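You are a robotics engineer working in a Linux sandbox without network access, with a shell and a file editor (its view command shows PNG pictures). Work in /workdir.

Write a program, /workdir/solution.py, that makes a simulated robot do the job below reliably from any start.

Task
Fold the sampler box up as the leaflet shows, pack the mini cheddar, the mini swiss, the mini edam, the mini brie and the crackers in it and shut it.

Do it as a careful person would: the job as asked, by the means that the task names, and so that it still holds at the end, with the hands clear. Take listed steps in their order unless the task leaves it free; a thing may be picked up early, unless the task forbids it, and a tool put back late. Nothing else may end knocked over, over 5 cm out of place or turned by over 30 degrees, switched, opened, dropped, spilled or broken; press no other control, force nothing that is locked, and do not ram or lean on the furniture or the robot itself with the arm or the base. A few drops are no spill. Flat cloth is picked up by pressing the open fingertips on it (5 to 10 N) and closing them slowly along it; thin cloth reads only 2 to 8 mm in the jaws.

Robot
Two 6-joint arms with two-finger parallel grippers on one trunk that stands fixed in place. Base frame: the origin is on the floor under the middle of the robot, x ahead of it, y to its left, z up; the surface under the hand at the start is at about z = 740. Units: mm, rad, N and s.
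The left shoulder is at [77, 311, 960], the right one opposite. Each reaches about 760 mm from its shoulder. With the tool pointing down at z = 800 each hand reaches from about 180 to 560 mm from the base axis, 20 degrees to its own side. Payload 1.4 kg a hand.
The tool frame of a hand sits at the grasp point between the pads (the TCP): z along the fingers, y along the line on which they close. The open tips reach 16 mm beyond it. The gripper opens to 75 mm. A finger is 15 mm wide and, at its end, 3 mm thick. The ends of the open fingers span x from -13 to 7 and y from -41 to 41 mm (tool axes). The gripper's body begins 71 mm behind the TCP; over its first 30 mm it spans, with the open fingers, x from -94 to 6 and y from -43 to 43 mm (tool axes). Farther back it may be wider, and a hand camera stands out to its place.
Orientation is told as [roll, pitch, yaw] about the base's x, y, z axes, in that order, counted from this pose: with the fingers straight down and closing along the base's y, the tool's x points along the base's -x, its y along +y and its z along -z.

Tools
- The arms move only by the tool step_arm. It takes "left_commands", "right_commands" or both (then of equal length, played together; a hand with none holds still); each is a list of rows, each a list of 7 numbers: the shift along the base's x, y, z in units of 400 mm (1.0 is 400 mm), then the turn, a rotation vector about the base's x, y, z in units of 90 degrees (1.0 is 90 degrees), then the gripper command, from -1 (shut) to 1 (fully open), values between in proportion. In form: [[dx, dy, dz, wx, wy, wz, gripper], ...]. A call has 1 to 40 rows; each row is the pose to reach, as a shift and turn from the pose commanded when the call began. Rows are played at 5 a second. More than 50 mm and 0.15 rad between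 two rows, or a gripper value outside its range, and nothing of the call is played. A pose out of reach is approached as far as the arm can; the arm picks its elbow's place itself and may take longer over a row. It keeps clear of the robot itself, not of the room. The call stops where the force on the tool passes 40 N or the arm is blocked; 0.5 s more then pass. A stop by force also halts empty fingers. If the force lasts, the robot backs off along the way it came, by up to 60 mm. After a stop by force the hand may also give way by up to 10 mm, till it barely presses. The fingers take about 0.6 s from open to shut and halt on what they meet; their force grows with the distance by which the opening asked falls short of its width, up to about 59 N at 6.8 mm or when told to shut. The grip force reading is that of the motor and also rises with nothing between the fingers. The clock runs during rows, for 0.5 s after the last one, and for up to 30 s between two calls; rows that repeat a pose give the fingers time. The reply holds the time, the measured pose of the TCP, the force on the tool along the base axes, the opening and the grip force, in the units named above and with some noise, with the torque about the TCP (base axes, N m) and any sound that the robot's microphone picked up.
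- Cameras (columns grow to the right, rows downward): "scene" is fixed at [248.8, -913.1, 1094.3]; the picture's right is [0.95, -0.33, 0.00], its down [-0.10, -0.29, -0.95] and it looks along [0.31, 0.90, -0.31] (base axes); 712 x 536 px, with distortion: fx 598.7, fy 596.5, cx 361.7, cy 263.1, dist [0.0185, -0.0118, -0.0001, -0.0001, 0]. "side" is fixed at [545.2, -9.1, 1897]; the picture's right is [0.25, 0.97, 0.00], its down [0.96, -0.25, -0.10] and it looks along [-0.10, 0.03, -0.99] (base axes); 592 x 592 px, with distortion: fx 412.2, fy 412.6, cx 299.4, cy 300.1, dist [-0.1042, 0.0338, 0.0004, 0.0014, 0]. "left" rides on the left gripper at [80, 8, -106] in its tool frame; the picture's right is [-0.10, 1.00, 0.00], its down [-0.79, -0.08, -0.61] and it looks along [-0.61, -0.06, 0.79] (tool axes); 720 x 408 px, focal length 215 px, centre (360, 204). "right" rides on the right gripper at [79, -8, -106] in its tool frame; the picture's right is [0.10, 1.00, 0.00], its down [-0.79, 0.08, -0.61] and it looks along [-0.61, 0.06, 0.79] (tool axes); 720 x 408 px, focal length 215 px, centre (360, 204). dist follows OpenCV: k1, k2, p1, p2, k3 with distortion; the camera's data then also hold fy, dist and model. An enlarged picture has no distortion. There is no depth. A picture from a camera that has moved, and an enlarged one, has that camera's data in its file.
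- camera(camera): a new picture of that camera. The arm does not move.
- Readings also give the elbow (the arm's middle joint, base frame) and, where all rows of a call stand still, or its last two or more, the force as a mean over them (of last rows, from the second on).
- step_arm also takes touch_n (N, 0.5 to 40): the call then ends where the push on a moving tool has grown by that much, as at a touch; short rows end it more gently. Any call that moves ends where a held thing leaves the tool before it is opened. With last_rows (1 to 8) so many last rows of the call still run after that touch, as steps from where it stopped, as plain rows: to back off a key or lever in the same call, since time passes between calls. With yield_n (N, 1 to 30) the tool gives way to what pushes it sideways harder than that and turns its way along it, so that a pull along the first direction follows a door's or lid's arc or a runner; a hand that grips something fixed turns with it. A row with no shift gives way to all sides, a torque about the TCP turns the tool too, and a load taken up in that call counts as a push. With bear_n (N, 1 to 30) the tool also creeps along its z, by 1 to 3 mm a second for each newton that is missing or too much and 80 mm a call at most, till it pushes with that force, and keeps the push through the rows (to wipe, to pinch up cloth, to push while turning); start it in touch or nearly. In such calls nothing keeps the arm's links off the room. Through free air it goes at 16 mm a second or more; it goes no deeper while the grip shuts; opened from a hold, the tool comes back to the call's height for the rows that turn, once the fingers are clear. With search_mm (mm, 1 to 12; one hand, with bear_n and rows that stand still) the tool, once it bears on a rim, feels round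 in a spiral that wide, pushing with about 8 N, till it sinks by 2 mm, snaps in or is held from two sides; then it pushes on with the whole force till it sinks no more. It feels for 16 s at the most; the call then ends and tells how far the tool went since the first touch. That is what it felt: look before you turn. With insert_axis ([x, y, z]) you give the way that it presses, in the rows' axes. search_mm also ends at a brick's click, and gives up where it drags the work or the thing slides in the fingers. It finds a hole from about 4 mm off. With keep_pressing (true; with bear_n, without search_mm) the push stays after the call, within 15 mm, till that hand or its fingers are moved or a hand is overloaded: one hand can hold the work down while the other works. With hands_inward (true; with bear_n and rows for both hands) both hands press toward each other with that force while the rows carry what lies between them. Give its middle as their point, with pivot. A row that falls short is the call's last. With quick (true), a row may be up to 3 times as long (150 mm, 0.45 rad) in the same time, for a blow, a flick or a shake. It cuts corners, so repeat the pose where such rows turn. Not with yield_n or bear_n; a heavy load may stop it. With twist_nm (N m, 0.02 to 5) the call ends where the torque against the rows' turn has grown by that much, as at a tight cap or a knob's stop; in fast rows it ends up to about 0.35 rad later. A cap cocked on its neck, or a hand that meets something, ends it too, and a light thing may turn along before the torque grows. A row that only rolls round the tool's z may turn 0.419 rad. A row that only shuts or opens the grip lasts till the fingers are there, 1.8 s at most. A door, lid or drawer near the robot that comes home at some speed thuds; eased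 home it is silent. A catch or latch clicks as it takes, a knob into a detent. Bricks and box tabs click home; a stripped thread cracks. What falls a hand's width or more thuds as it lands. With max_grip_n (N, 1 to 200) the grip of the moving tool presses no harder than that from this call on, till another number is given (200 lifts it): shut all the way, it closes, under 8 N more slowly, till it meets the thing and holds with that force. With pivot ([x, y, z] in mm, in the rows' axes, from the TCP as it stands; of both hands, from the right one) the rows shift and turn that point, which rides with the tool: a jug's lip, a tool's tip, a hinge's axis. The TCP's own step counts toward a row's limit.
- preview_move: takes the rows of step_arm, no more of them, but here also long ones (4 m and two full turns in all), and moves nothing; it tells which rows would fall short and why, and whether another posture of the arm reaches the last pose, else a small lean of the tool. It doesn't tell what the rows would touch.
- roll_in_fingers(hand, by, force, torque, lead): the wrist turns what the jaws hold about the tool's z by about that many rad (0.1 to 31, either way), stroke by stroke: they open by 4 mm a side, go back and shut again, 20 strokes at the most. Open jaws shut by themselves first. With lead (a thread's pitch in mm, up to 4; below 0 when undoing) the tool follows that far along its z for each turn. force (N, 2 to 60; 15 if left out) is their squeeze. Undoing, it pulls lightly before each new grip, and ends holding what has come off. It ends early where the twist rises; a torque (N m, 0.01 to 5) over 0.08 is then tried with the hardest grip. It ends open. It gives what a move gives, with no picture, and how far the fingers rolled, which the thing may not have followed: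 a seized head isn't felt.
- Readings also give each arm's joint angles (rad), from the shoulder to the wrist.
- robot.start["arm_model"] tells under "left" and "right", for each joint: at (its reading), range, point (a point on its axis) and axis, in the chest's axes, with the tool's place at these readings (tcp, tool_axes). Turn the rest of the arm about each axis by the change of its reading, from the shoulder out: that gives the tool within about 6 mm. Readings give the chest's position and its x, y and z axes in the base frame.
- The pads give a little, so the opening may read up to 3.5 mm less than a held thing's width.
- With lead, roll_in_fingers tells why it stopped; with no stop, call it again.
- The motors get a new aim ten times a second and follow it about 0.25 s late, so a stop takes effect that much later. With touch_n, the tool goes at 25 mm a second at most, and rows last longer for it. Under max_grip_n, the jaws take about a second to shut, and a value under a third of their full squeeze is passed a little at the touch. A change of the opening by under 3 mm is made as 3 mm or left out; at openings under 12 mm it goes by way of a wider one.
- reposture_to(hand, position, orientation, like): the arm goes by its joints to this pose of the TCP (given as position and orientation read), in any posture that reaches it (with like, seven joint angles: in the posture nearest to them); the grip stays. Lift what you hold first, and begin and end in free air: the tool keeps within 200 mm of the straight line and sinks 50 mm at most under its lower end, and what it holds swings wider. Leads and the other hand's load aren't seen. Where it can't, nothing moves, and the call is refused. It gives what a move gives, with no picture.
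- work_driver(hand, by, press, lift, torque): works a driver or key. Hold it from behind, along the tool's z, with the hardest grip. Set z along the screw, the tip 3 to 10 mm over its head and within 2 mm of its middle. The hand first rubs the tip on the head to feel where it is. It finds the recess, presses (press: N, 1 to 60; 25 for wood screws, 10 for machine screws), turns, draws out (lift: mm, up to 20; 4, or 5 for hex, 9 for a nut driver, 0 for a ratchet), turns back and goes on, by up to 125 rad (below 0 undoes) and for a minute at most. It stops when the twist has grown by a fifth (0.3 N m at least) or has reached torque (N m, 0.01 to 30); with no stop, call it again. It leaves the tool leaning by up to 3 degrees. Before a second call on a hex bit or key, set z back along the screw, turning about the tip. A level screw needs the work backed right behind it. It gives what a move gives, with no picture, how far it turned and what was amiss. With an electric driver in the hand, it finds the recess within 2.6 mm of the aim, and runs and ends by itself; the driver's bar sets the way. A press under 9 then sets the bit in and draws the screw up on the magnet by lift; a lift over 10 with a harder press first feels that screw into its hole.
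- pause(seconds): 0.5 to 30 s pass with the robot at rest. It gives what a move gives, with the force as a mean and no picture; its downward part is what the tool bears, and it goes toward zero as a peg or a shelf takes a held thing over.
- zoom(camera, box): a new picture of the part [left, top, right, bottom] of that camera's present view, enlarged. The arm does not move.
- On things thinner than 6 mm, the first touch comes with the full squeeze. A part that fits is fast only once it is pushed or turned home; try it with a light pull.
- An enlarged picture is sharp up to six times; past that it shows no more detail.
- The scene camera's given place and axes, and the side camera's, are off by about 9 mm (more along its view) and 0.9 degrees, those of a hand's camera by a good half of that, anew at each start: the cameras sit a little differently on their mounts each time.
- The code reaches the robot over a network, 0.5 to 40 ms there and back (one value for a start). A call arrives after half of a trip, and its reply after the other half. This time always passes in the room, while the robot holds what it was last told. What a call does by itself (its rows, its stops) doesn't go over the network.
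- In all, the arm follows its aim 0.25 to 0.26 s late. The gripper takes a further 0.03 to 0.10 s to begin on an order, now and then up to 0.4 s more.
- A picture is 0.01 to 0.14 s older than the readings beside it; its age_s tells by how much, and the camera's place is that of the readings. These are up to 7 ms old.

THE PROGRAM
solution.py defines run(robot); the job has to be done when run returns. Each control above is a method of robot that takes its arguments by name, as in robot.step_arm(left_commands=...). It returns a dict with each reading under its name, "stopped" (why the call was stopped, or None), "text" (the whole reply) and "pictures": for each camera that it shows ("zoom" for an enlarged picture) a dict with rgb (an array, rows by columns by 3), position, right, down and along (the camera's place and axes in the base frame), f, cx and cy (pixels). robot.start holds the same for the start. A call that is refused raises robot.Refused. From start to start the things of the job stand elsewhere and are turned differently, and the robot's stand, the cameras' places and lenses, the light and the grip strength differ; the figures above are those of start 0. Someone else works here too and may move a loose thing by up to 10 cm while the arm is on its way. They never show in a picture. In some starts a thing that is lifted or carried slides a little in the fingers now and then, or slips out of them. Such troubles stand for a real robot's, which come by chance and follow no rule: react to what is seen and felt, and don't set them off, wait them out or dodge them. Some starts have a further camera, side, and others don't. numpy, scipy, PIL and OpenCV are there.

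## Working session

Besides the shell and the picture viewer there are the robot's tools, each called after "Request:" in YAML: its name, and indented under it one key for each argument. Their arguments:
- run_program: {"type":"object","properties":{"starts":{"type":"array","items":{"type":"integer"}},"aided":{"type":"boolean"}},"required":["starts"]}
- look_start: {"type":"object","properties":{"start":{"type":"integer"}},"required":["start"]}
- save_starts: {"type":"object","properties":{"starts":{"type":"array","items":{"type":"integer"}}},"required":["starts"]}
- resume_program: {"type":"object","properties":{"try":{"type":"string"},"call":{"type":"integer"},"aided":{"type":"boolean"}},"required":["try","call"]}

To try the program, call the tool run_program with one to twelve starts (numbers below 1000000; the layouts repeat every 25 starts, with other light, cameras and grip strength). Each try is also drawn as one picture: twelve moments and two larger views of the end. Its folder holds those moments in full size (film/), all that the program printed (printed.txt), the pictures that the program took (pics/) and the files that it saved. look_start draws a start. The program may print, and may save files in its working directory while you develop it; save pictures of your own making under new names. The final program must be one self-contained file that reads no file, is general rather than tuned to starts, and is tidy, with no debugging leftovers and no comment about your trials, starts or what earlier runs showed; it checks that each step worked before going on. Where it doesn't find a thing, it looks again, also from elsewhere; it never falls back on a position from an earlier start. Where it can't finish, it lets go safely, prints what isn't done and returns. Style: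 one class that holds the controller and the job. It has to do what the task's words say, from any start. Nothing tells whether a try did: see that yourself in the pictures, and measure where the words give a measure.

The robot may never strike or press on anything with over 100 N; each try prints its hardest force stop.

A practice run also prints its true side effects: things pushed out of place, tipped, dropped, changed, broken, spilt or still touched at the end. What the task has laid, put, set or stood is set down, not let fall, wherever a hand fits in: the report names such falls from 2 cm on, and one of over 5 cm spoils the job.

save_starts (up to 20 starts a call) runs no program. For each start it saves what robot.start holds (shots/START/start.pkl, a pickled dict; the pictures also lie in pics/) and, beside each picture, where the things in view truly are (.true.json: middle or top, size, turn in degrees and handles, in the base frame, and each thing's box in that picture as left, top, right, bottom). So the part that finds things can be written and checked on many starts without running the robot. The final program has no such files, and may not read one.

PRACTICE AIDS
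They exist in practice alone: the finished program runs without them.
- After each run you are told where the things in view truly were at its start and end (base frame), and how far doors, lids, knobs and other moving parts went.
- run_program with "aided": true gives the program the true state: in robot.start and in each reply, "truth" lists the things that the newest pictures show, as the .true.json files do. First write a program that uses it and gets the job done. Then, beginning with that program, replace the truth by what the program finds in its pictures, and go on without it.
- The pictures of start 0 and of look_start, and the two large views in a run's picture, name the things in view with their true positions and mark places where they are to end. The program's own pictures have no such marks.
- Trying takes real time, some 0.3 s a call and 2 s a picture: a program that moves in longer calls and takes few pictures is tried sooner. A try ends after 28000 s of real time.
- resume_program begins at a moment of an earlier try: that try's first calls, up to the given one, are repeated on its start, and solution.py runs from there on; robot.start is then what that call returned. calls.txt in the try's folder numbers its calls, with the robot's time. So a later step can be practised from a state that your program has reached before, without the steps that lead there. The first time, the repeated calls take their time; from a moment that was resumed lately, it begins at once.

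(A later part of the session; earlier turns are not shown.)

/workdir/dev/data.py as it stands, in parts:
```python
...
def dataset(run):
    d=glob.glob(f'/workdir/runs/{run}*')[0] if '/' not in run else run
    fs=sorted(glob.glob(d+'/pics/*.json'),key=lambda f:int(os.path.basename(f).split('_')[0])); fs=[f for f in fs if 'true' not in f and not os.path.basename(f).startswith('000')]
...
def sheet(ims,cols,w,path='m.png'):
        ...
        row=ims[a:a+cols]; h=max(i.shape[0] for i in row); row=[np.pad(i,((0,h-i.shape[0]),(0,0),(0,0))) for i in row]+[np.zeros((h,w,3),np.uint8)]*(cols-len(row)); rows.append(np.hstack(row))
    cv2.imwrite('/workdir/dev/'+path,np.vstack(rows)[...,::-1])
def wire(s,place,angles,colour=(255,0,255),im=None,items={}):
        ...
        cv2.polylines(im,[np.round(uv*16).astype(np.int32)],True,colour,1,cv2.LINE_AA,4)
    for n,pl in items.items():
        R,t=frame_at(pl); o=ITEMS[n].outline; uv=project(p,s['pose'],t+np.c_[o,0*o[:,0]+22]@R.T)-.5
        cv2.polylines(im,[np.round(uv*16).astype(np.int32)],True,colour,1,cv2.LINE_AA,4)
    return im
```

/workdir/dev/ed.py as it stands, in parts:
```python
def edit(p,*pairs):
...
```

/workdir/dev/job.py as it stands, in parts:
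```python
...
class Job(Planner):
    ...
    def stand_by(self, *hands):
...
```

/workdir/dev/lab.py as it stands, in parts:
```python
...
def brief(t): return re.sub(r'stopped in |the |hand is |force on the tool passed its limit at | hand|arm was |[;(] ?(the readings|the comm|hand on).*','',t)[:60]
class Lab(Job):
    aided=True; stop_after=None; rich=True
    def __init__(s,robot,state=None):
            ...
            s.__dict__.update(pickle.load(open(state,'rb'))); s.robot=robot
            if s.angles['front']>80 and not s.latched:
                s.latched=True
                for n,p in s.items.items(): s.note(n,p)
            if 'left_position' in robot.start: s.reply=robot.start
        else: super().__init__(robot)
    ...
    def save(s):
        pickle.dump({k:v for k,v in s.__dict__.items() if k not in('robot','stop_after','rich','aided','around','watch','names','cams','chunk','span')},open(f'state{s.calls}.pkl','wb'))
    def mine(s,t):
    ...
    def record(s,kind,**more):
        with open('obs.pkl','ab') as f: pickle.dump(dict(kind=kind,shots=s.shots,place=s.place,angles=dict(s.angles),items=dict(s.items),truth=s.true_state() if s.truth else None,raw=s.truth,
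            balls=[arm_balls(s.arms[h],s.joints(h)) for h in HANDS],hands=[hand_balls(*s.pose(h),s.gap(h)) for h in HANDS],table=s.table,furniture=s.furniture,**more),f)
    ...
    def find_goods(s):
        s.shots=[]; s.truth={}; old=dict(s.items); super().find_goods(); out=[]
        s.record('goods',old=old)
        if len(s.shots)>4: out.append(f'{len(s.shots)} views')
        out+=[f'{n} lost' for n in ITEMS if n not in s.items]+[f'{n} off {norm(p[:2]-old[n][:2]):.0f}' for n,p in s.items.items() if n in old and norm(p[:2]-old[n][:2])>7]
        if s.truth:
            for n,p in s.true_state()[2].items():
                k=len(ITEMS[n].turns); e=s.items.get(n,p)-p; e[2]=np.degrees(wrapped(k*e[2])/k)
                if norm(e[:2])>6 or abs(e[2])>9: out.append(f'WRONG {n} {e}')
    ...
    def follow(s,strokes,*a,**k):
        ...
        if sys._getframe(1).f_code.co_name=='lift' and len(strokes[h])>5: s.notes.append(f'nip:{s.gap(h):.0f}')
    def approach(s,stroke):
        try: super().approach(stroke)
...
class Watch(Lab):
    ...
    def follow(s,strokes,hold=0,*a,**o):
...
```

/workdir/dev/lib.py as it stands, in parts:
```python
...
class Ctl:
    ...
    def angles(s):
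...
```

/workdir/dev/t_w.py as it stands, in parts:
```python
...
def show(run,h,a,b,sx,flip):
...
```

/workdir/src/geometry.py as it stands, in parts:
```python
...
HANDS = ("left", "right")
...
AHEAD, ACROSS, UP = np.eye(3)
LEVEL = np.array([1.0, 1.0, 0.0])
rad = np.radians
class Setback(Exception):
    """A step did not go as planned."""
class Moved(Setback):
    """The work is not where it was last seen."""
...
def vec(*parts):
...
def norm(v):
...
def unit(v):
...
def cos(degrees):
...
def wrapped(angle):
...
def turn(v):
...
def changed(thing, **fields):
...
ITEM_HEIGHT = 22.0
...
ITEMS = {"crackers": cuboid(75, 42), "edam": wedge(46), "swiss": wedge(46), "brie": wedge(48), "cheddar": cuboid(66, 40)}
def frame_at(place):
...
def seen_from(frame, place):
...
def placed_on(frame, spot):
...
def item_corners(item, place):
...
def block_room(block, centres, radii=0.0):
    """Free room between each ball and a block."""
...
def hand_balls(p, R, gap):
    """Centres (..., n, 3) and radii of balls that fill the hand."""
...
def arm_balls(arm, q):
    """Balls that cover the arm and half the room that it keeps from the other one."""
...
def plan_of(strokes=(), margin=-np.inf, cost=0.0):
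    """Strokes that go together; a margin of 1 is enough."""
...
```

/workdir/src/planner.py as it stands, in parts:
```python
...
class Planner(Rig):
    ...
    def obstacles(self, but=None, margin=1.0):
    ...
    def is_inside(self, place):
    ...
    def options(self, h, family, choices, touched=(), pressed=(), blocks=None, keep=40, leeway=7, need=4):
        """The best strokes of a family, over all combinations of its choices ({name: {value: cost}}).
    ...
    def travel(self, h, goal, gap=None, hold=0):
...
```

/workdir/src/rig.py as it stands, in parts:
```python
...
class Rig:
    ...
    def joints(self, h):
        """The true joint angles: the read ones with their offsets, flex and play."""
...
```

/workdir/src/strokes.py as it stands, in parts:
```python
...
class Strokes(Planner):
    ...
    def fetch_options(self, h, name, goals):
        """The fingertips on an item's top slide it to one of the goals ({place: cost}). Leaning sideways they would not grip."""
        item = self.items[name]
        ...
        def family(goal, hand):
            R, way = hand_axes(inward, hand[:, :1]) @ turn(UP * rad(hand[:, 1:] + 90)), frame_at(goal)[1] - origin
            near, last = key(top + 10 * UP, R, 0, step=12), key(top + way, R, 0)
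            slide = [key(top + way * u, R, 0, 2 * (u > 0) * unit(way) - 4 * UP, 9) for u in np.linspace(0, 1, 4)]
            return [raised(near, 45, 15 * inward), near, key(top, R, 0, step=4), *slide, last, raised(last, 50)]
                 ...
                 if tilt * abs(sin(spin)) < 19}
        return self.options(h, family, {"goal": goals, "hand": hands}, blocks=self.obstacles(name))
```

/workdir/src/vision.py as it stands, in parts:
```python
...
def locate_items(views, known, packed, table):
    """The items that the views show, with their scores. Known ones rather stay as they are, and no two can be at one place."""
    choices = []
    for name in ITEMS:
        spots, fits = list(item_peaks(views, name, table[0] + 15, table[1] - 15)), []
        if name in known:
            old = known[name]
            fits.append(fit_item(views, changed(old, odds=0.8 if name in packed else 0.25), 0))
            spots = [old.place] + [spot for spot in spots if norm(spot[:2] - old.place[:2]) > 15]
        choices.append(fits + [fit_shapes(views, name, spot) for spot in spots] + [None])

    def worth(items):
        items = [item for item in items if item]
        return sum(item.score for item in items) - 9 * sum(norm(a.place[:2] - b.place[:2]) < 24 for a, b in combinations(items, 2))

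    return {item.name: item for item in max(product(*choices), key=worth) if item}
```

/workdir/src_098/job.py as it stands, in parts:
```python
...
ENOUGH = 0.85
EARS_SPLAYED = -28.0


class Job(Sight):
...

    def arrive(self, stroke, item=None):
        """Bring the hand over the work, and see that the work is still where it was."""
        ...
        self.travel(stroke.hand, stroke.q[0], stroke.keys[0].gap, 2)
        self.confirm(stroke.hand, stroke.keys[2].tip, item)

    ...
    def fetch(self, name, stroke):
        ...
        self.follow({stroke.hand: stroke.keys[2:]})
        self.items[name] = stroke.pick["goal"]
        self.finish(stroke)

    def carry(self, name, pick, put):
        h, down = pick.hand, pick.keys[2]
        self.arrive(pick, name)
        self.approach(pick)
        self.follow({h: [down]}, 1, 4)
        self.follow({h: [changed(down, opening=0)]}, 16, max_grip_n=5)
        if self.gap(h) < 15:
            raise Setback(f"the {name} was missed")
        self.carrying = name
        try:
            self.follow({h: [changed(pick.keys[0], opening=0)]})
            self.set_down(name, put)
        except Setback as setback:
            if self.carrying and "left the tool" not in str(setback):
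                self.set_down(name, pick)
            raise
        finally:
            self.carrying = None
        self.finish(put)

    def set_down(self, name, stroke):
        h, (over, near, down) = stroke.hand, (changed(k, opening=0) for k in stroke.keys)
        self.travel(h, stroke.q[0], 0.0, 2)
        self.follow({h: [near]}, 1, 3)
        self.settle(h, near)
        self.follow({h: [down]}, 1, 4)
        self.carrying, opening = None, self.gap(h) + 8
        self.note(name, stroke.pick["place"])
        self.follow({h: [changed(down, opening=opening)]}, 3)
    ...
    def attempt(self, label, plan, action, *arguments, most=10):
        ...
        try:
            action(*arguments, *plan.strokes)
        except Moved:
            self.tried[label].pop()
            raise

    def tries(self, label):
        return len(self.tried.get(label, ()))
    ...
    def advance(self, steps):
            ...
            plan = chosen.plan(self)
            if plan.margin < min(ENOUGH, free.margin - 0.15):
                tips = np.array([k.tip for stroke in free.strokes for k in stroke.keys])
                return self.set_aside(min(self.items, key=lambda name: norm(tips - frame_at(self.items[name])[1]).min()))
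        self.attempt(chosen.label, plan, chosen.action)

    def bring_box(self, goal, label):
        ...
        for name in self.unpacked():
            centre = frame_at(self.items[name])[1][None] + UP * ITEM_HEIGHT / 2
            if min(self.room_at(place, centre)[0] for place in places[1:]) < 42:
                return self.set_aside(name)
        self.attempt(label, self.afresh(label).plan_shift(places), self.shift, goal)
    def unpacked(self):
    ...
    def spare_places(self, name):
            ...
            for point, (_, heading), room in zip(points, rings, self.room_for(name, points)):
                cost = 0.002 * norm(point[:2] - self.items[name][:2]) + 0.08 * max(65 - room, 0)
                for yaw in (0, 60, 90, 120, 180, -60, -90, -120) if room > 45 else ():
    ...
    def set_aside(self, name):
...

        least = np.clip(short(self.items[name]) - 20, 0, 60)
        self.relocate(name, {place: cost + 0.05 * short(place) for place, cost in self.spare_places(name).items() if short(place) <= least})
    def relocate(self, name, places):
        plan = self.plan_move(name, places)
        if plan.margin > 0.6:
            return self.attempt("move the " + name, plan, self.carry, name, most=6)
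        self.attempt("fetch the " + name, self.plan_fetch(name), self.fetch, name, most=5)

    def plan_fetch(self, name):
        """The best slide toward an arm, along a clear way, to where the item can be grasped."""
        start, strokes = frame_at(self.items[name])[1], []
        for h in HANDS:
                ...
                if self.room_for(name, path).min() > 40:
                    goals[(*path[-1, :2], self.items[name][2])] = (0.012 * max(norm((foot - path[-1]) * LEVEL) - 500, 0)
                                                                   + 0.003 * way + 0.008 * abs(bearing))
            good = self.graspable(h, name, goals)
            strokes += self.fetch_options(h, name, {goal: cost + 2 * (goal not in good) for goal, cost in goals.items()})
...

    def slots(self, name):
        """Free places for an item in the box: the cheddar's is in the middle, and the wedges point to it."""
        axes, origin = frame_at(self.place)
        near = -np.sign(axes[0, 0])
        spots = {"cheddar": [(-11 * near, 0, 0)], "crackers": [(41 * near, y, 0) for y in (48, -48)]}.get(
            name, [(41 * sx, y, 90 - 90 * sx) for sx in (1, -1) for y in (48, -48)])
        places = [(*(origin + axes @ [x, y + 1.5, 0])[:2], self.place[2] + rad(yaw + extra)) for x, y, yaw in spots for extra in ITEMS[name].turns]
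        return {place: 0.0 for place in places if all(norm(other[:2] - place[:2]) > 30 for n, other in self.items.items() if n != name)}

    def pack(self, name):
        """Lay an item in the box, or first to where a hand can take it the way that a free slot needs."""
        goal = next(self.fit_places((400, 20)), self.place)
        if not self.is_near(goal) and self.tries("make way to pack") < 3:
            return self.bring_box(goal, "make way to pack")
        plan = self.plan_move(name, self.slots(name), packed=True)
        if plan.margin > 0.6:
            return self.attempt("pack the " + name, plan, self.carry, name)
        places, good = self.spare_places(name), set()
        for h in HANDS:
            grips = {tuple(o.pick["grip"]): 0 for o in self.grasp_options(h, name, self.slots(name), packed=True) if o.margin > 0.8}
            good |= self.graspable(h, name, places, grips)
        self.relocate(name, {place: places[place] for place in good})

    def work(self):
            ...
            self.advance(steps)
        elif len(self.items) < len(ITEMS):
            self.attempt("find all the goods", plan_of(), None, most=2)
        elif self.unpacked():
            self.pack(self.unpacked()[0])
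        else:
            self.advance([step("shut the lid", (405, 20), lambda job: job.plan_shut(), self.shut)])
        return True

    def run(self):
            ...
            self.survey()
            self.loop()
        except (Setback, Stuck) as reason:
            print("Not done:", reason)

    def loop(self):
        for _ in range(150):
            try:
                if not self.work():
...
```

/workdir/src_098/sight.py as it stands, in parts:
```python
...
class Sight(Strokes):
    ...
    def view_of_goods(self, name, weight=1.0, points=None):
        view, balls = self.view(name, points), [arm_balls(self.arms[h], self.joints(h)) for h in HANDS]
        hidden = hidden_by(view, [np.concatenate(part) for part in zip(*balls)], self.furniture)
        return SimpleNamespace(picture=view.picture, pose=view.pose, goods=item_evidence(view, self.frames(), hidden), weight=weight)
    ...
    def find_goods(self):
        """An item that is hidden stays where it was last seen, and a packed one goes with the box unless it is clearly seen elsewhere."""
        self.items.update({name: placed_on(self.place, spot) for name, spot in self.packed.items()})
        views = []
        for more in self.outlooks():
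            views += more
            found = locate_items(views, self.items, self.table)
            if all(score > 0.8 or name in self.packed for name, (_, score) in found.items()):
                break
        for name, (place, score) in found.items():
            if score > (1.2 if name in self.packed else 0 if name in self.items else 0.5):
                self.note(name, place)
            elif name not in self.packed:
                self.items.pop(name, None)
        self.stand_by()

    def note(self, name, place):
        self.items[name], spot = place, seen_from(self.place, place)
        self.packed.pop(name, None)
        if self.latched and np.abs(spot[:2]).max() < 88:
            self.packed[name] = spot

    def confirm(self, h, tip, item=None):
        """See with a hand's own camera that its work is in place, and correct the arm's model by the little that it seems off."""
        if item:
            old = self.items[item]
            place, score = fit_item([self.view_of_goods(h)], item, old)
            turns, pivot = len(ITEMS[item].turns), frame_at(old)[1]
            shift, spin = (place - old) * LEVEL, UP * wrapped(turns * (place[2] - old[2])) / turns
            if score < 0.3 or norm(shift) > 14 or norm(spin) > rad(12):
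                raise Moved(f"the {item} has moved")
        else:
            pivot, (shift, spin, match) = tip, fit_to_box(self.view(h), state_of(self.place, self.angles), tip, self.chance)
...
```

```bash
cd /workdir; cat > /tmp/e2.py <<'EOF'
import sys; sys.path.insert(0,'/workdir/dev')
from ed import edit
edit('src/vision.py',
('''    """The items that the views show, with their scores. Known ones rather stay as they are, and no two can be at one place."""
    choices = []
    for name in ITEMS:
        spots, fits = list(item_peaks(views, name, table[0] + 15, table[1] - 15)), []
        if name in known:
            old = known[name]
            fits.append(fit_item(views, changed(old, odds=0.8 if name in packed else 0.25), 0))
            spots = [old.place] + [spot for spot in spots if norm(spot[:2] - old.place[:2]) > 15]
        choices.append(fits + [fit_shapes(views, name, spot) for spot in spots] + [None])

    def worth(items):
        items = [item for item in items if item]
        return sum(item.score for item in items) - 9 * sum(norm(a.place[:2] - b.place[:2]) < 24 for a, b in combinations(items, 2))

    return {item.name: item for item in max(product(*choices), key=worth) if item}
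''','''    """The items that the views show. Known ones rather stay as they are, above all where hidden, and no two can be at one place."""
    choices = []
    for name in ITEMS:
        old = known.get(name)
        fits = [(fit_shapes(views, name, spot), -0.5) for spot in item_peaks(views, name, table[0] + 15, table[1] - 15)
                if not old or norm(spot[:2] - old.place[:2]) > 15]
        if old:
            near = fit_item(views, old, 0)
            fits += [(near if near.score > 0.5 else changed(near, place=old.place), 0.8 if name in packed else 0.25),
                     (fit_shapes(views, name, old.place), 0)]
        choices.append(fits + [(None, 0)])

    def worth(fits):
        clashes = sum(norm(a.place[:2] - b.place[:2]) < 24 for (a, _), (b, _) in combinations(fits, 2) if a and b)
        return sum(item.score + odds for item, odds in fits if item) - 9 * clashes

    return {item.name: item for item, _ in max(product(*choices), key=worth) if item}
'''))
edit('src/sight.py',
('''        view, balls = self.view(name, points), [arm_balls(self.arms[h], self.joints(h)) for h in HANDS]
''','''        view = self.view(name, points)
        balls = [hand_balls(*self.pose(h), self.gap(h)) if h == name else arm_balls(self.arms[h], self.joints(h)) for h in HANDS]
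'''),
('''        """An item that is hidden stays where it was last seen, and a packed one goes with the box unless it is clearly seen elsewhere."""
        self.items.update({name: placed_on(self.place, spot) for name, spot in self.packed.items()})
        views = []
        for more in self.outlooks():
            views += more
            found = locate_items(views, self.items, self.table)
            if all(score > 0.8 or name in self.packed for name, (_, score) in found.items()):
                break
        for name, (place, score) in found.items():
            if score > (1.2 if name in self.packed else 0 if name in self.items else 0.5):
                self.note(name, place)
            elif name not in self.packed:
                self.items.pop(name, None)
        self.stand_by()

    def note(self, name, place):
        self.items[name], spot = place, seen_from(self.place, place)
        self.packed.pop(name, None)
        if self.latched and np.abs(spot[:2]).max() < 88:
            self.packed[name] = spot

    def confirm(self, h, tip, item=None):
        """See with a hand's own camera that its work is in place, and correct the arm's model by the little that it seems off."""
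        if item:
            old = self.items[item]
            place, score = fit_item([self.view_of_goods(h)], item, old)
            turns, pivot = len(ITEMS[item].turns), frame_at(old)[1]
            shift, spin = (place - old) * LEVEL, UP * wrapped(turns * (place[2] - old[2])) / turns
            if score < 0.3 or norm(shift) > 14 or norm(spin) > rad(12):
                raise Moved(f"the {item} has moved")
''','''        """Look till all items are clearly seen; the packed ones go with the box, and may be hidden in it."""
        for name, spot in self.packed.items():
            self.items[name] = changed(self.items[name], place=placed_on(self.place, spot))
        views, self.close_views = self.close_views, []
        for more in self.outlooks():
            views += more
            found = locate_items(views, self.items, self.packed, self.table)
            if len(found) == len(ITEMS) and all(item.score > 0.8 or name in self.packed for name, item in found.items()):
                break
        self.items = found
        self.packed = {name: seen_from(self.place, item.place) for name, item in found.items() if name in self.packed and self.is_inside(item.place)}
        self.stand_by()

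    def note(self, name, place):
        """An item has been put to a place."""
        self.items[name] = changed(self.items[name], place=place)
        if self.is_inside(place):
            self.packed[name] = seen_from(self.place, place)

    def confirm(self, h, tip, name=None):
        """See with a hand's own camera that its work is in place, and correct the arm's model by the little that it seems off."""
        if name:
            old, views = self.items[name], [self.view_of_goods(h)]
            near = fit_item(views, old, 0)
            pivot, shift, spin = frame_at(old.place)[1], (near.place - old.place) * LEVEL, (near.place - old.place) * UP / 2
            if near.score < max(0.25, fit_shapes(views, name, old.place).score - 0.15) or norm(shift) > 14:
                self.close_views = views
                raise Moved(f"the {name} has moved")
'''))
edit('src/strokes.py',
('''({place: cost}). Leaning sideways they would not grip."""''','''({place: cost}); the hand leans only the way that they close."""'''),
('turn(UP * rad(hand[:, 1:] + 90))','turn(UP * rad(hand[:, 1:]))'),
('2 * (u > 0) * unit(way) - 4 * UP, 9)','2 * (u > 0) * unit(way) - 5 * UP, 9)'),
('''        return self.options(h, family, {"goal": goals, "hand": hands}, blocks=self.obstacles(name))''','''        return self.options(h, family, {"goal": goals, "hand": hands}, blocks=self.obstacles(name))'''))
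edit('src/job.py',
('''EARS_SPLAYED = -28.0
''','''EARS_SPLAYED = -28.0
GENTLE = 7.0
'''),
('''    def arrive(self, stroke, item=None):''','''    def arrive(self, stroke, name=None):'''),
('''stroke.keys[2].tip, item)''','''stroke.keys[2].tip, name)'''),
('''        self.items[name] = stroke.pick["goal"]
        self.finish(stroke)

    def carry(self, name, pick, put):
        h, down = pick.hand, pick.keys[2]
        self.arrive(pick, name)
        self.approach(pick)
        self.follow({h: [down]}, 1, 4)
        self.follow({h: [changed(down, opening=0)]}, 16, max_grip_n=5)
        if self.gap(h) < 15:
            raise Setback(f"the {name} was missed")
        self.carrying = name
        try:
            self.follow({h: [changed(pick.keys[0], opening=0)]})
            self.set_down(name, put)
        except Setback as setback:
            if self.carrying and "left the tool" not in str(setback):
                self.set_down(name, pick)
            raise
        finally:
            self.carrying = None
        self.finish(put)

    def set_down(self, name, stroke):
        h, (over, near, down) = stroke.hand, (changed(k, opening=0) for k in stroke.keys)
        self.travel(h, stroke.q[0], 0.0, 2)
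        self.follow({h: [near]}, 1, 3)
        self.settle(h, near)
        self.follow({h: [down]}, 1, 4)
        self.carrying, opening = None, self.gap(h) + 8
''','''        self.items[name] = changed(self.items[name], place=stroke.pick["goal"])
        self.finish(stroke)

    def grasp(self, h, item, down):
        """The jaws are asked for only a little less than the item's width, which limits their squeeze at the touch."""
        self.follow({h: [changed(down, opening=item.width + 4)]}, 2, max_grip_n=GENTLE)
        for opening in item.width - 2.2 - 3.1 * np.arange(5):
            self.follow({h: [changed(down, opening=opening)]}, 5)
            if self.reply[h + "_finger_force"] > 0.6 * GENTLE:
                p, R = self.pose(h)
                return SimpleNamespace(name=item.name, corners=(item_corners(item, item.place) - p) @ R, opening=opening)
        raise Setback(f"the {item.name} was missed")

    def carry(self, name, pick, put):
        h, (over, near, down) = pick.hand, pick.keys
        self.arrive(pick, name)
        self.approach(pick)
        self.follow({h: [down]}, 1, 4)
        self.carrying = self.grasp(h, self.items[name], down)
        try:
            self.follow({h: [changed(over if self.is_inside(self.items[name].place) else near, opening=self.carrying.opening)]})
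            self.set_down(name, put)
        except Setback as setback:
            if self.carrying and "left the tool" not in str(setback):
                self.set_down(name, pick)
            raise
        finally:
            self.carrying = None
        self.finish(put)

    def set_down(self, name, stroke):
        h, (over, near, down) = stroke.hand, (changed(k, opening=self.carrying.opening) for k in stroke.keys)
        self.travel(h, stroke.q[0 if self.is_inside(stroke.pick["place"]) else 1], near.opening, 2)
        self.follow({h: [near]}, 1, 3)
        self.settle(h, near)
        self.follow({h: [down]}, 1, 4)
        self.carrying, opening = None, self.gap(h) + 9
'''),
('''        try:
            action(*arguments, *plan.strokes)
        except Moved:
            self.tried[label].pop()
            raise
''','''        action(*arguments, *plan.strokes)
'''),
('''            if plan.margin < min(ENOUGH, free.margin - 0.15):
                tips = np.array([k.tip for stroke in free.strokes for k in stroke.keys])
                return self.set_aside(min(self.items, key=lambda name: norm(tips - frame_at(self.items[name])[1]).min()))
''','''            if self.unpacked() and plan.margin < min(ENOUGH, free.margin - 0.15):
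                tips = np.array([k.tip for stroke in free.strokes for k in stroke.keys])
                return self.set_aside(min(self.unpacked(), key=lambda name: norm(tips - frame_at(self.items[name].place)[1]).min()))
'''),
('''            centre = frame_at(self.items[name])[1][None] + UP * ITEM_HEIGHT / 2
            if min(self.room_at(place, centre)[0] for place in places[1:]) < 42:
''','''            centre = frame_at(self.items[name].place)[1][None] + UP * ITEM_HEIGHT / 2
            if not self.is_inside(self.items[name].place) and min(self.room_at(place, centre)[0] for place in places[1:]) < 42:
'''),
('''norm(point[:2] - self.items[name][:2])''','''norm(point[:2] - self.items[name].place[:2])'''),
('''short(self.items[name]) - 20''','''short(self.items[name].place) - 20'''),
('''        plan = self.plan_move(name, places)
        if plan.margin > 0.6:
            return self.attempt("move the " + name, plan, self.carry, name, most=6)
        self.attempt("fetch the " + name, self.plan_fetch(name), self.fetch, name, most=5)
''','''        plan = self.afresh("move the " + name).plan_move(name, places)
        if plan.margin > 0.6:
            return self.attempt("move the " + name, plan, self.carry, name)
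        self.attempt("fetch the " + name, self.afresh("fetch the " + name).plan_fetch(name), self.fetch, name)
'''),
('''        start, strokes = frame_at(self.items[name])[1], []''','''        start, strokes = frame_at(self.items[name].place)[1], []'''),
('''                    goals[(*path[-1, :2], self.items[name][2])] = (0.012 * max(norm((foot - path[-1]) * LEVEL) - 500, 0)
                                                                   + 0.003 * way + 0.008 * abs(bearing))
''','''                    reach = norm((foot - path[-1]) * LEVEL)
                    goals[(*path[-1, :2], self.items[name].place[2])] = 0.012 * max(reach - 500, 0) + 0.003 * way + 0.008 * abs(bearing)
'''),
('''    def slots(self, name):
        """Free places for an item in the box: the cheddar's is in the middle, and the wedges point to it."""
        axes, origin = frame_at(self.place)
        near = -np.sign(axes[0, 0])
        spots = {"cheddar": [(-11 * near, 0, 0)], "crackers": [(41 * near, y, 0) for y in (48, -48)]}.get(
            name, [(41 * sx, y, 90 - 90 * sx) for sx in (1, -1) for y in (48, -48)])
        places = [(*(origin + axes @ [x, y + 1.5, 0])[:2], self.place[2] + rad(yaw + extra)) for x, y, yaw in spots for extra in ITEMS[name].turns]
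        return {place: 0.0 for place in places if all(norm(other[:2] - place[:2]) > 30 for n, other in self.items.items() if n != name)}

    def pack(self, name):
        """Lay an item in the box, or first to where a hand can take it the way that a free slot needs."""
        goal = next(self.fit_places((400, 20)), self.place)
        if not self.is_near(goal) and self.tries("make way to pack") < 3:
            return self.bring_box(goal, "make way to pack")
        plan = self.plan_move(name, self.slots(name), packed=True)
        if plan.margin > 0.6:
            return self.attempt("pack the " + name, plan, self.carry, name)
        places, good = self.spare_places(name), set()
        for h in HANDS:
            grips = {tuple(o.pick["grip"]): 0 for o in self.grasp_options(h, name, self.slots(name), packed=True) if o.margin > 0.8}
            good |= self.graspable(h, name, places, grips)
''','''    def fits_in(self, name, place):
        """Whether an item at a place in the box is clear of the others, and of the walls where the lid's wings and flap come down."""
        corners = item_corners(self.items[name], place)
        rim = np.linspace(corners, np.roll(corners, 2, 0), 6).reshape(-1, 3)
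        spots = seen_from(self.place, rim)[:, :2]
        return (np.abs(spots - [0, 1.5]) < (84, 81)).all() and all(block_room(block, rim).min() > 0 for block in self.obstacles(name, -2))

    def slots(self, name):
        """Free places for an item in the box: best the cheddar's in the middle, with the wedges pointing to it, else any."""
        near = -np.sign(cos(np.degrees(self.place[2])))
        best = {"cheddar": [(-11 * near, 0, 0)], "crackers": [(41 * near, y, 0) for y in (48, -48)]}.get(
            name, [(41 * sx, y, 90 - 90 * sx) for sx in (1, -1) for y in (48, -48)])
        for spots in (best, product(*[(-55, -41, -20, 0, 20, 41, 55)] * 2, (0, 90, 180, 270))):
            places = {tuple(placed_on(self.place, vec(x, y + 1.5, rad(yaw + extra)))) for x, y, yaw in spots for extra in self.items[name].turns}
            free = {place: 0.0 for place in places if self.fits_in(name, place)}
            if free:
                break
        return free

    def straighten(self, name):
        """An item that has fallen into the box where no hand can take it is slid clear of the walls."""
        place, label = self.items[name].place, "slide the " + name
        goals = {tuple(place + way * turn(UP * rad(bearing))[:, 0]): 0.02 * way for way in (10, 20, 32) for bearing in range(0, 360, 30)}
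        goals = {goal: cost for goal, cost in goals.items() if self.fits_in(name, goal)}
        plan = self.afresh(label).plan_alone(lambda h: self.fetch_options(h, name, goals))
        if self.fits_in(name, place) or self.tries(label) >= 3 or not plan.strokes:
            return self.note(name, place)
        self.attempt(label, plan, self.fetch, name)

    def pack(self, name):
        """Lay an item in the box, or first to where a hand can take it the way that a free slot needs."""
        goal, label = next(self.fit_places((400, 20)), self.place), "pack the " + name
        if not self.is_near(goal) and self.tries("make way to pack") < 3:
            return self.bring_box(goal, "make way to pack")
        slots, inside = self.slots(name), self.is_inside(self.items[name].place)
        plan = self.afresh(label).plan_move(name, slots)
        if inside and (plan.margin < ENOUGH or self.tries(label) >= 6):
            return self.straighten(name)
        if plan.margin > 0.6:
            return self.attempt(label, plan, self.carry, name, most=12)
        places, good = self.spare_places(name), set()
        for h in HANDS:
            grips = {tuple(o.pick["grip"]): 0 for o in self.grasp_options(h, name, slots) if o.margin > 0.8}
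            good |= self.graspable(h, name, places, grips)
'''),
('''        elif len(self.items) < len(ITEMS):
            self.attempt("find all the goods", plan_of(), None, most=2)
        elif self.unpacked():
            self.pack(self.unpacked()[0])
''','''        elif self.unpacked():
            self.pack(max(self.unpacked(), key=lambda name: self.is_inside(self.items[name].place)))
        elif len(self.items) < len(ITEMS) and self.tries("find the goods") < 2:
            self.attempt("find the goods", plan_of(), None)
'''),
('''            self.loop()
        except (Setback, Stuck) as reason:
            print("Not done:", reason)
''','''            self.loop()
        except (Setback, Stuck) as reason:
            print("Not done:", reason)
        missing = [name for name in ITEMS if name not in self.packed]
        if missing:
            print("Not seen in the box:", ", ".join(missing))
'''))
edit('dev/lab.py',
('''            if s.angles['front']>80 and not s.latched:
                s.latched=True
                for n,p in s.items.items(): s.note(n,p)
''','''            s.items={n:p if hasattr(p,'place') else changed(SHAPES[n][0],place=p,score=1.) for n,p in s.items.items()}
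            if not hasattr(s,'close_views'): s.close_views=[]
'''),
('items=dict(s.items),truth','items=slim(s.items),packed=dict(s.packed),truth'),
('''class Lab(Job):''','''def slim(items): return {n:(i.place,int(i.height>23),i.score) for n,i in items.items()}
def fat(items): return {n:changed(SHAPES[n][v[1]],place=v[0],score=v[2]) if isinstance(v,tuple) else changed(SHAPES[n][0],place=v,score=1.) for n,v in items.items()}
class Lab(Job):'''),
("if k not in('robot','stop_after'","if k not in('robot','close_views','stop_after'"),
("s.record('goods',old=old)","s.record('goods',old=slim(old))"),
("""[f'{n} off {norm(p[:2]-old[n][:2]):.0f}' for n,p in s.items.items() if n in old and norm(p[:2]-old[n][:2])>7]""",
 """[f'{n} off {norm((p.place-old[n].place)[:2]):.0f}' for n,p in s.items.items() if n in old and norm((p.place-old[n].place)[:2])>7]+[f'{n} on edge' for n,p in s.items.items() if p.height>23]"""),
("e=s.items.get(n,p)-p;","e=(s.items[n].place if n in s.items else p)-p;"),
("""    def approach(s,stroke):""","""    def grasp(s,h,item,down):
        try: return super().grasp(h,item,down)
        finally: s.notes.append(f"grip:{s.opening[h]:.0f}/{s.gap(h):.1f}/{s.reply[h+'_finger_force']:.1f}")
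    def approach(s,stroke):"""))
edit('dev/data.py',
("d=glob.glob(f'/workdir/runs/{run}*')[0] if","d=f'/workdir/runs/{run}' if"),
('''    for n,pl in items.items():
        R,t=frame_at(pl); o=ITEMS[n].outline; uv=project(p,s['pose'],t+np.c_[o,0*o[:,0]+22]@R.T)-.5
        cv2.polylines(im,[np.round(uv*16).astype(np.int32)],True,colour,1,cv2.LINE_AA,4)
''','''    for it in items.values():
        uv=project(p,s['pose'],item_corners(it,it.place))-.5
        cv2.polylines(im,[cv2.convexHull(np.round(uv*16).astype(np.int32))],True,colour,1,cv2.LINE_AA,4)
'''))
EOF
python /tmp/e2.py && cd dev && python -c "from lab import *" && cat t_h.py ck.py itm4.py dry.py; ls ../runs | tail -30; df -h /workdir | tail -1
```

```text
from data import *
d='/workdir/runs/095_start11'; M=records(d+'/moves.pkl'); c=offline(d+'/state2133.pkl' if os.path.exists(d+'/state2133.pkl') else sorted(glob.glob(d+'/state21*'))[0])
for m in M:
    if 2140<m['n']<2160:
        x=m['right']; p,R=forward(c.arms['right'],x['q']+c.arms['right'].offset)[:2]; print(m['n'],(p+15*R[:,2]-TABLE*UP).round(),x['F'],np.degrees(x['q']).round(),x['push'][:3])
from lab import *
for d in sorted(glob.glob(f'/workdir/runs/{sys.argv[1]}_*')):
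    L=[(int(m[1]),m[2]) for m in re.finditer(r'^@(\d+) t=\d+ (.*)$',open(d+'/log.txt').read(),re.M)]; M=records(d+'/moves.pkl')
    for (a,l),(b,_) in zip(L,L[1:]+[(9999,0)]):
        if sys.argv[2] in l and 'inf' not in l:
            h={'l':'left','r':'right'}[l.split()[4][0]]; X=[m[h] for m in M if a<m['n']<=b]; G=[x for x in X if x['grip']>1.5]
            print(d[-7:],a,l.split()[0],re.findall(r'gri=\S+',l)[:1],'gap',[round(x['gap'],1) for x in G[:1]+G[-1:]],'grip',[round(x['grip'],1) for x in G[:3]],'max',max([x['grip'] for x in G],default=0),'Fz',max(x['F'][2] for x in X),'tip z',np.round([(x['pose'][0]+15*x['pose'][1][:,2])[2]-TABLE for x in G[:1]+G[-1:]]))
exec(open('itm3.py').read().split('E=[]')[0])
ims=[]
for s in map(int,sys.argv[2:]):
    d=D[s]; r=Rb(); r.start=pickle.load(open(f'/workdir/shots/{s}/start.pkl','rb')); c=Job(r)
    balls=[np.concatenate(x) for x in zip(*[arm_balls(c.arms[h],c.joints(h)) for h in HANDS])]; vs=[]
    for cam,pose in d['poses'].items():
        if cam not in cams: continue
        v=study({**r.start['pictures'][cam],'rgb':np.clip(r.start['pictures'][cam]['rgb']*d['gains'][cam],0,255).astype(np.uint8)},pose,1000); v.weight=.4 if cam in HANDS else 1; v.cam=cam
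        v.goods=item_evidence(v,panel_frames(d['place'],c.angles),hidden_by(v,balls,[leaflet_block(d['leaf'])] if d['leaf'] is not None else [])); vs.append(v)
    F=locate_items(vs,{},d['table']); print(s,d['table'].ravel(),F[sys.argv[1]])
    for v in vs:
        if v.cam in HANDS: continue
        im=v.picture['rgb'].copy(); e=np.clip(128+110*v.goods[sys.argv[1]],0,255).astype(np.uint8)[...,None].repeat(3,2)
        for n,(p,_) in F.items():
            if p is None: continue
            R,t=frame_at(p); o=ITEMS[n].outline; uv=project(v.picture,v.pose,t+np.c_[o,0*o[:,0]+22]@R.T)-.5
            for i in (im,e): cv2.polylines(i,[np.round(uv*16).astype(np.int32)],True,(255,0,255),1,cv2.LINE_AA,4)
        ims+=[im,e]
sheet(ims,4,400)
"""Dry run of the decision logic with ideal outcomes."""
from f3 import *
from lab import *
class Dry(Job):
    def observe(s): pass
    def attempt(s,label,plan,action,*a,most=4):
        s.out.append(f'{label.replace("the ","").replace("make way to","→")[:22]} {plan.margin:.1f}' if plan.margin<ENOUGH or 'aside' in label or label[:4] in('move','fetc') else ('→' if label[:4]=='make' else label[0]))
        s.tries[label]=s.tries.get(label,0)+1
        if s.tries[label]>most: raise Stuck(label)
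        if not plan.strokes: raise Setback(label)
        f=getattr(action,'func',action).__name__; a=(*getattr(action,'args',()),*a); A=s.angles
        if f=='lift': A[a[0]]=22
        if f=='raise_front': A.update(front=37,top=0,inner=17)
        if f=='crease_top': A.update(front=28,top=52,inner=11)
        if f=='press_tabs': s.clicked=True
        if f in('fold','fold_ear'): A[a[0]]=rest_angle(a[1]) if f=='fold' else 88
        if f=='fold' and a[0] in SIDES: A.update({e:-35 for e in subtree(a[0])[1:]})
        if f=='roll': A.update({'front':90,'top':80,'inner':100,'side+':89,'side-':89})
        if f=='prop': A.update(back=14)
        if f=='swing': A.update(back=31)
        if f=='shut': A.update(back=90,lid=90)
        if f=='shift': s.place=a[0]
        if f=='fetch': s.items[a[0]]=plan.strokes[0].pick['goal']
        if f=='carry': s.items[a[0]]=plan.strokes[1].pick['place']
    def retreat(s): pass
if __name__=='__main__':
  for k in map(int,sys.argv[1:]):
    c=world(k,Dry); c.out=[]; t=time.time()
    try: c.loop()
    except Stuck as e: c.out.append('STUCK '+str(e))
    print(k,'%.0fs'%(time.time()-t),len(c.out),' '.join(o if len(o)==1 else f'[{o}]' for o in c.out),flush=True)
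090_start5
091_start11
092_start0
092_start1
092_start16
092_start17
093_start0
093_start1
093_start11
093_start16
093_start17
093_start2
093_start22
093_start3
093_start5
093_start9
094_start22
095_start0
095_start1
095_start10
095_start11
095_start12
095_start2
095_start4
095_start6
095_start7
095_start8
096_start6
097_start6
098_start6
/dev/vda        252G   15G   67G  19% /
```

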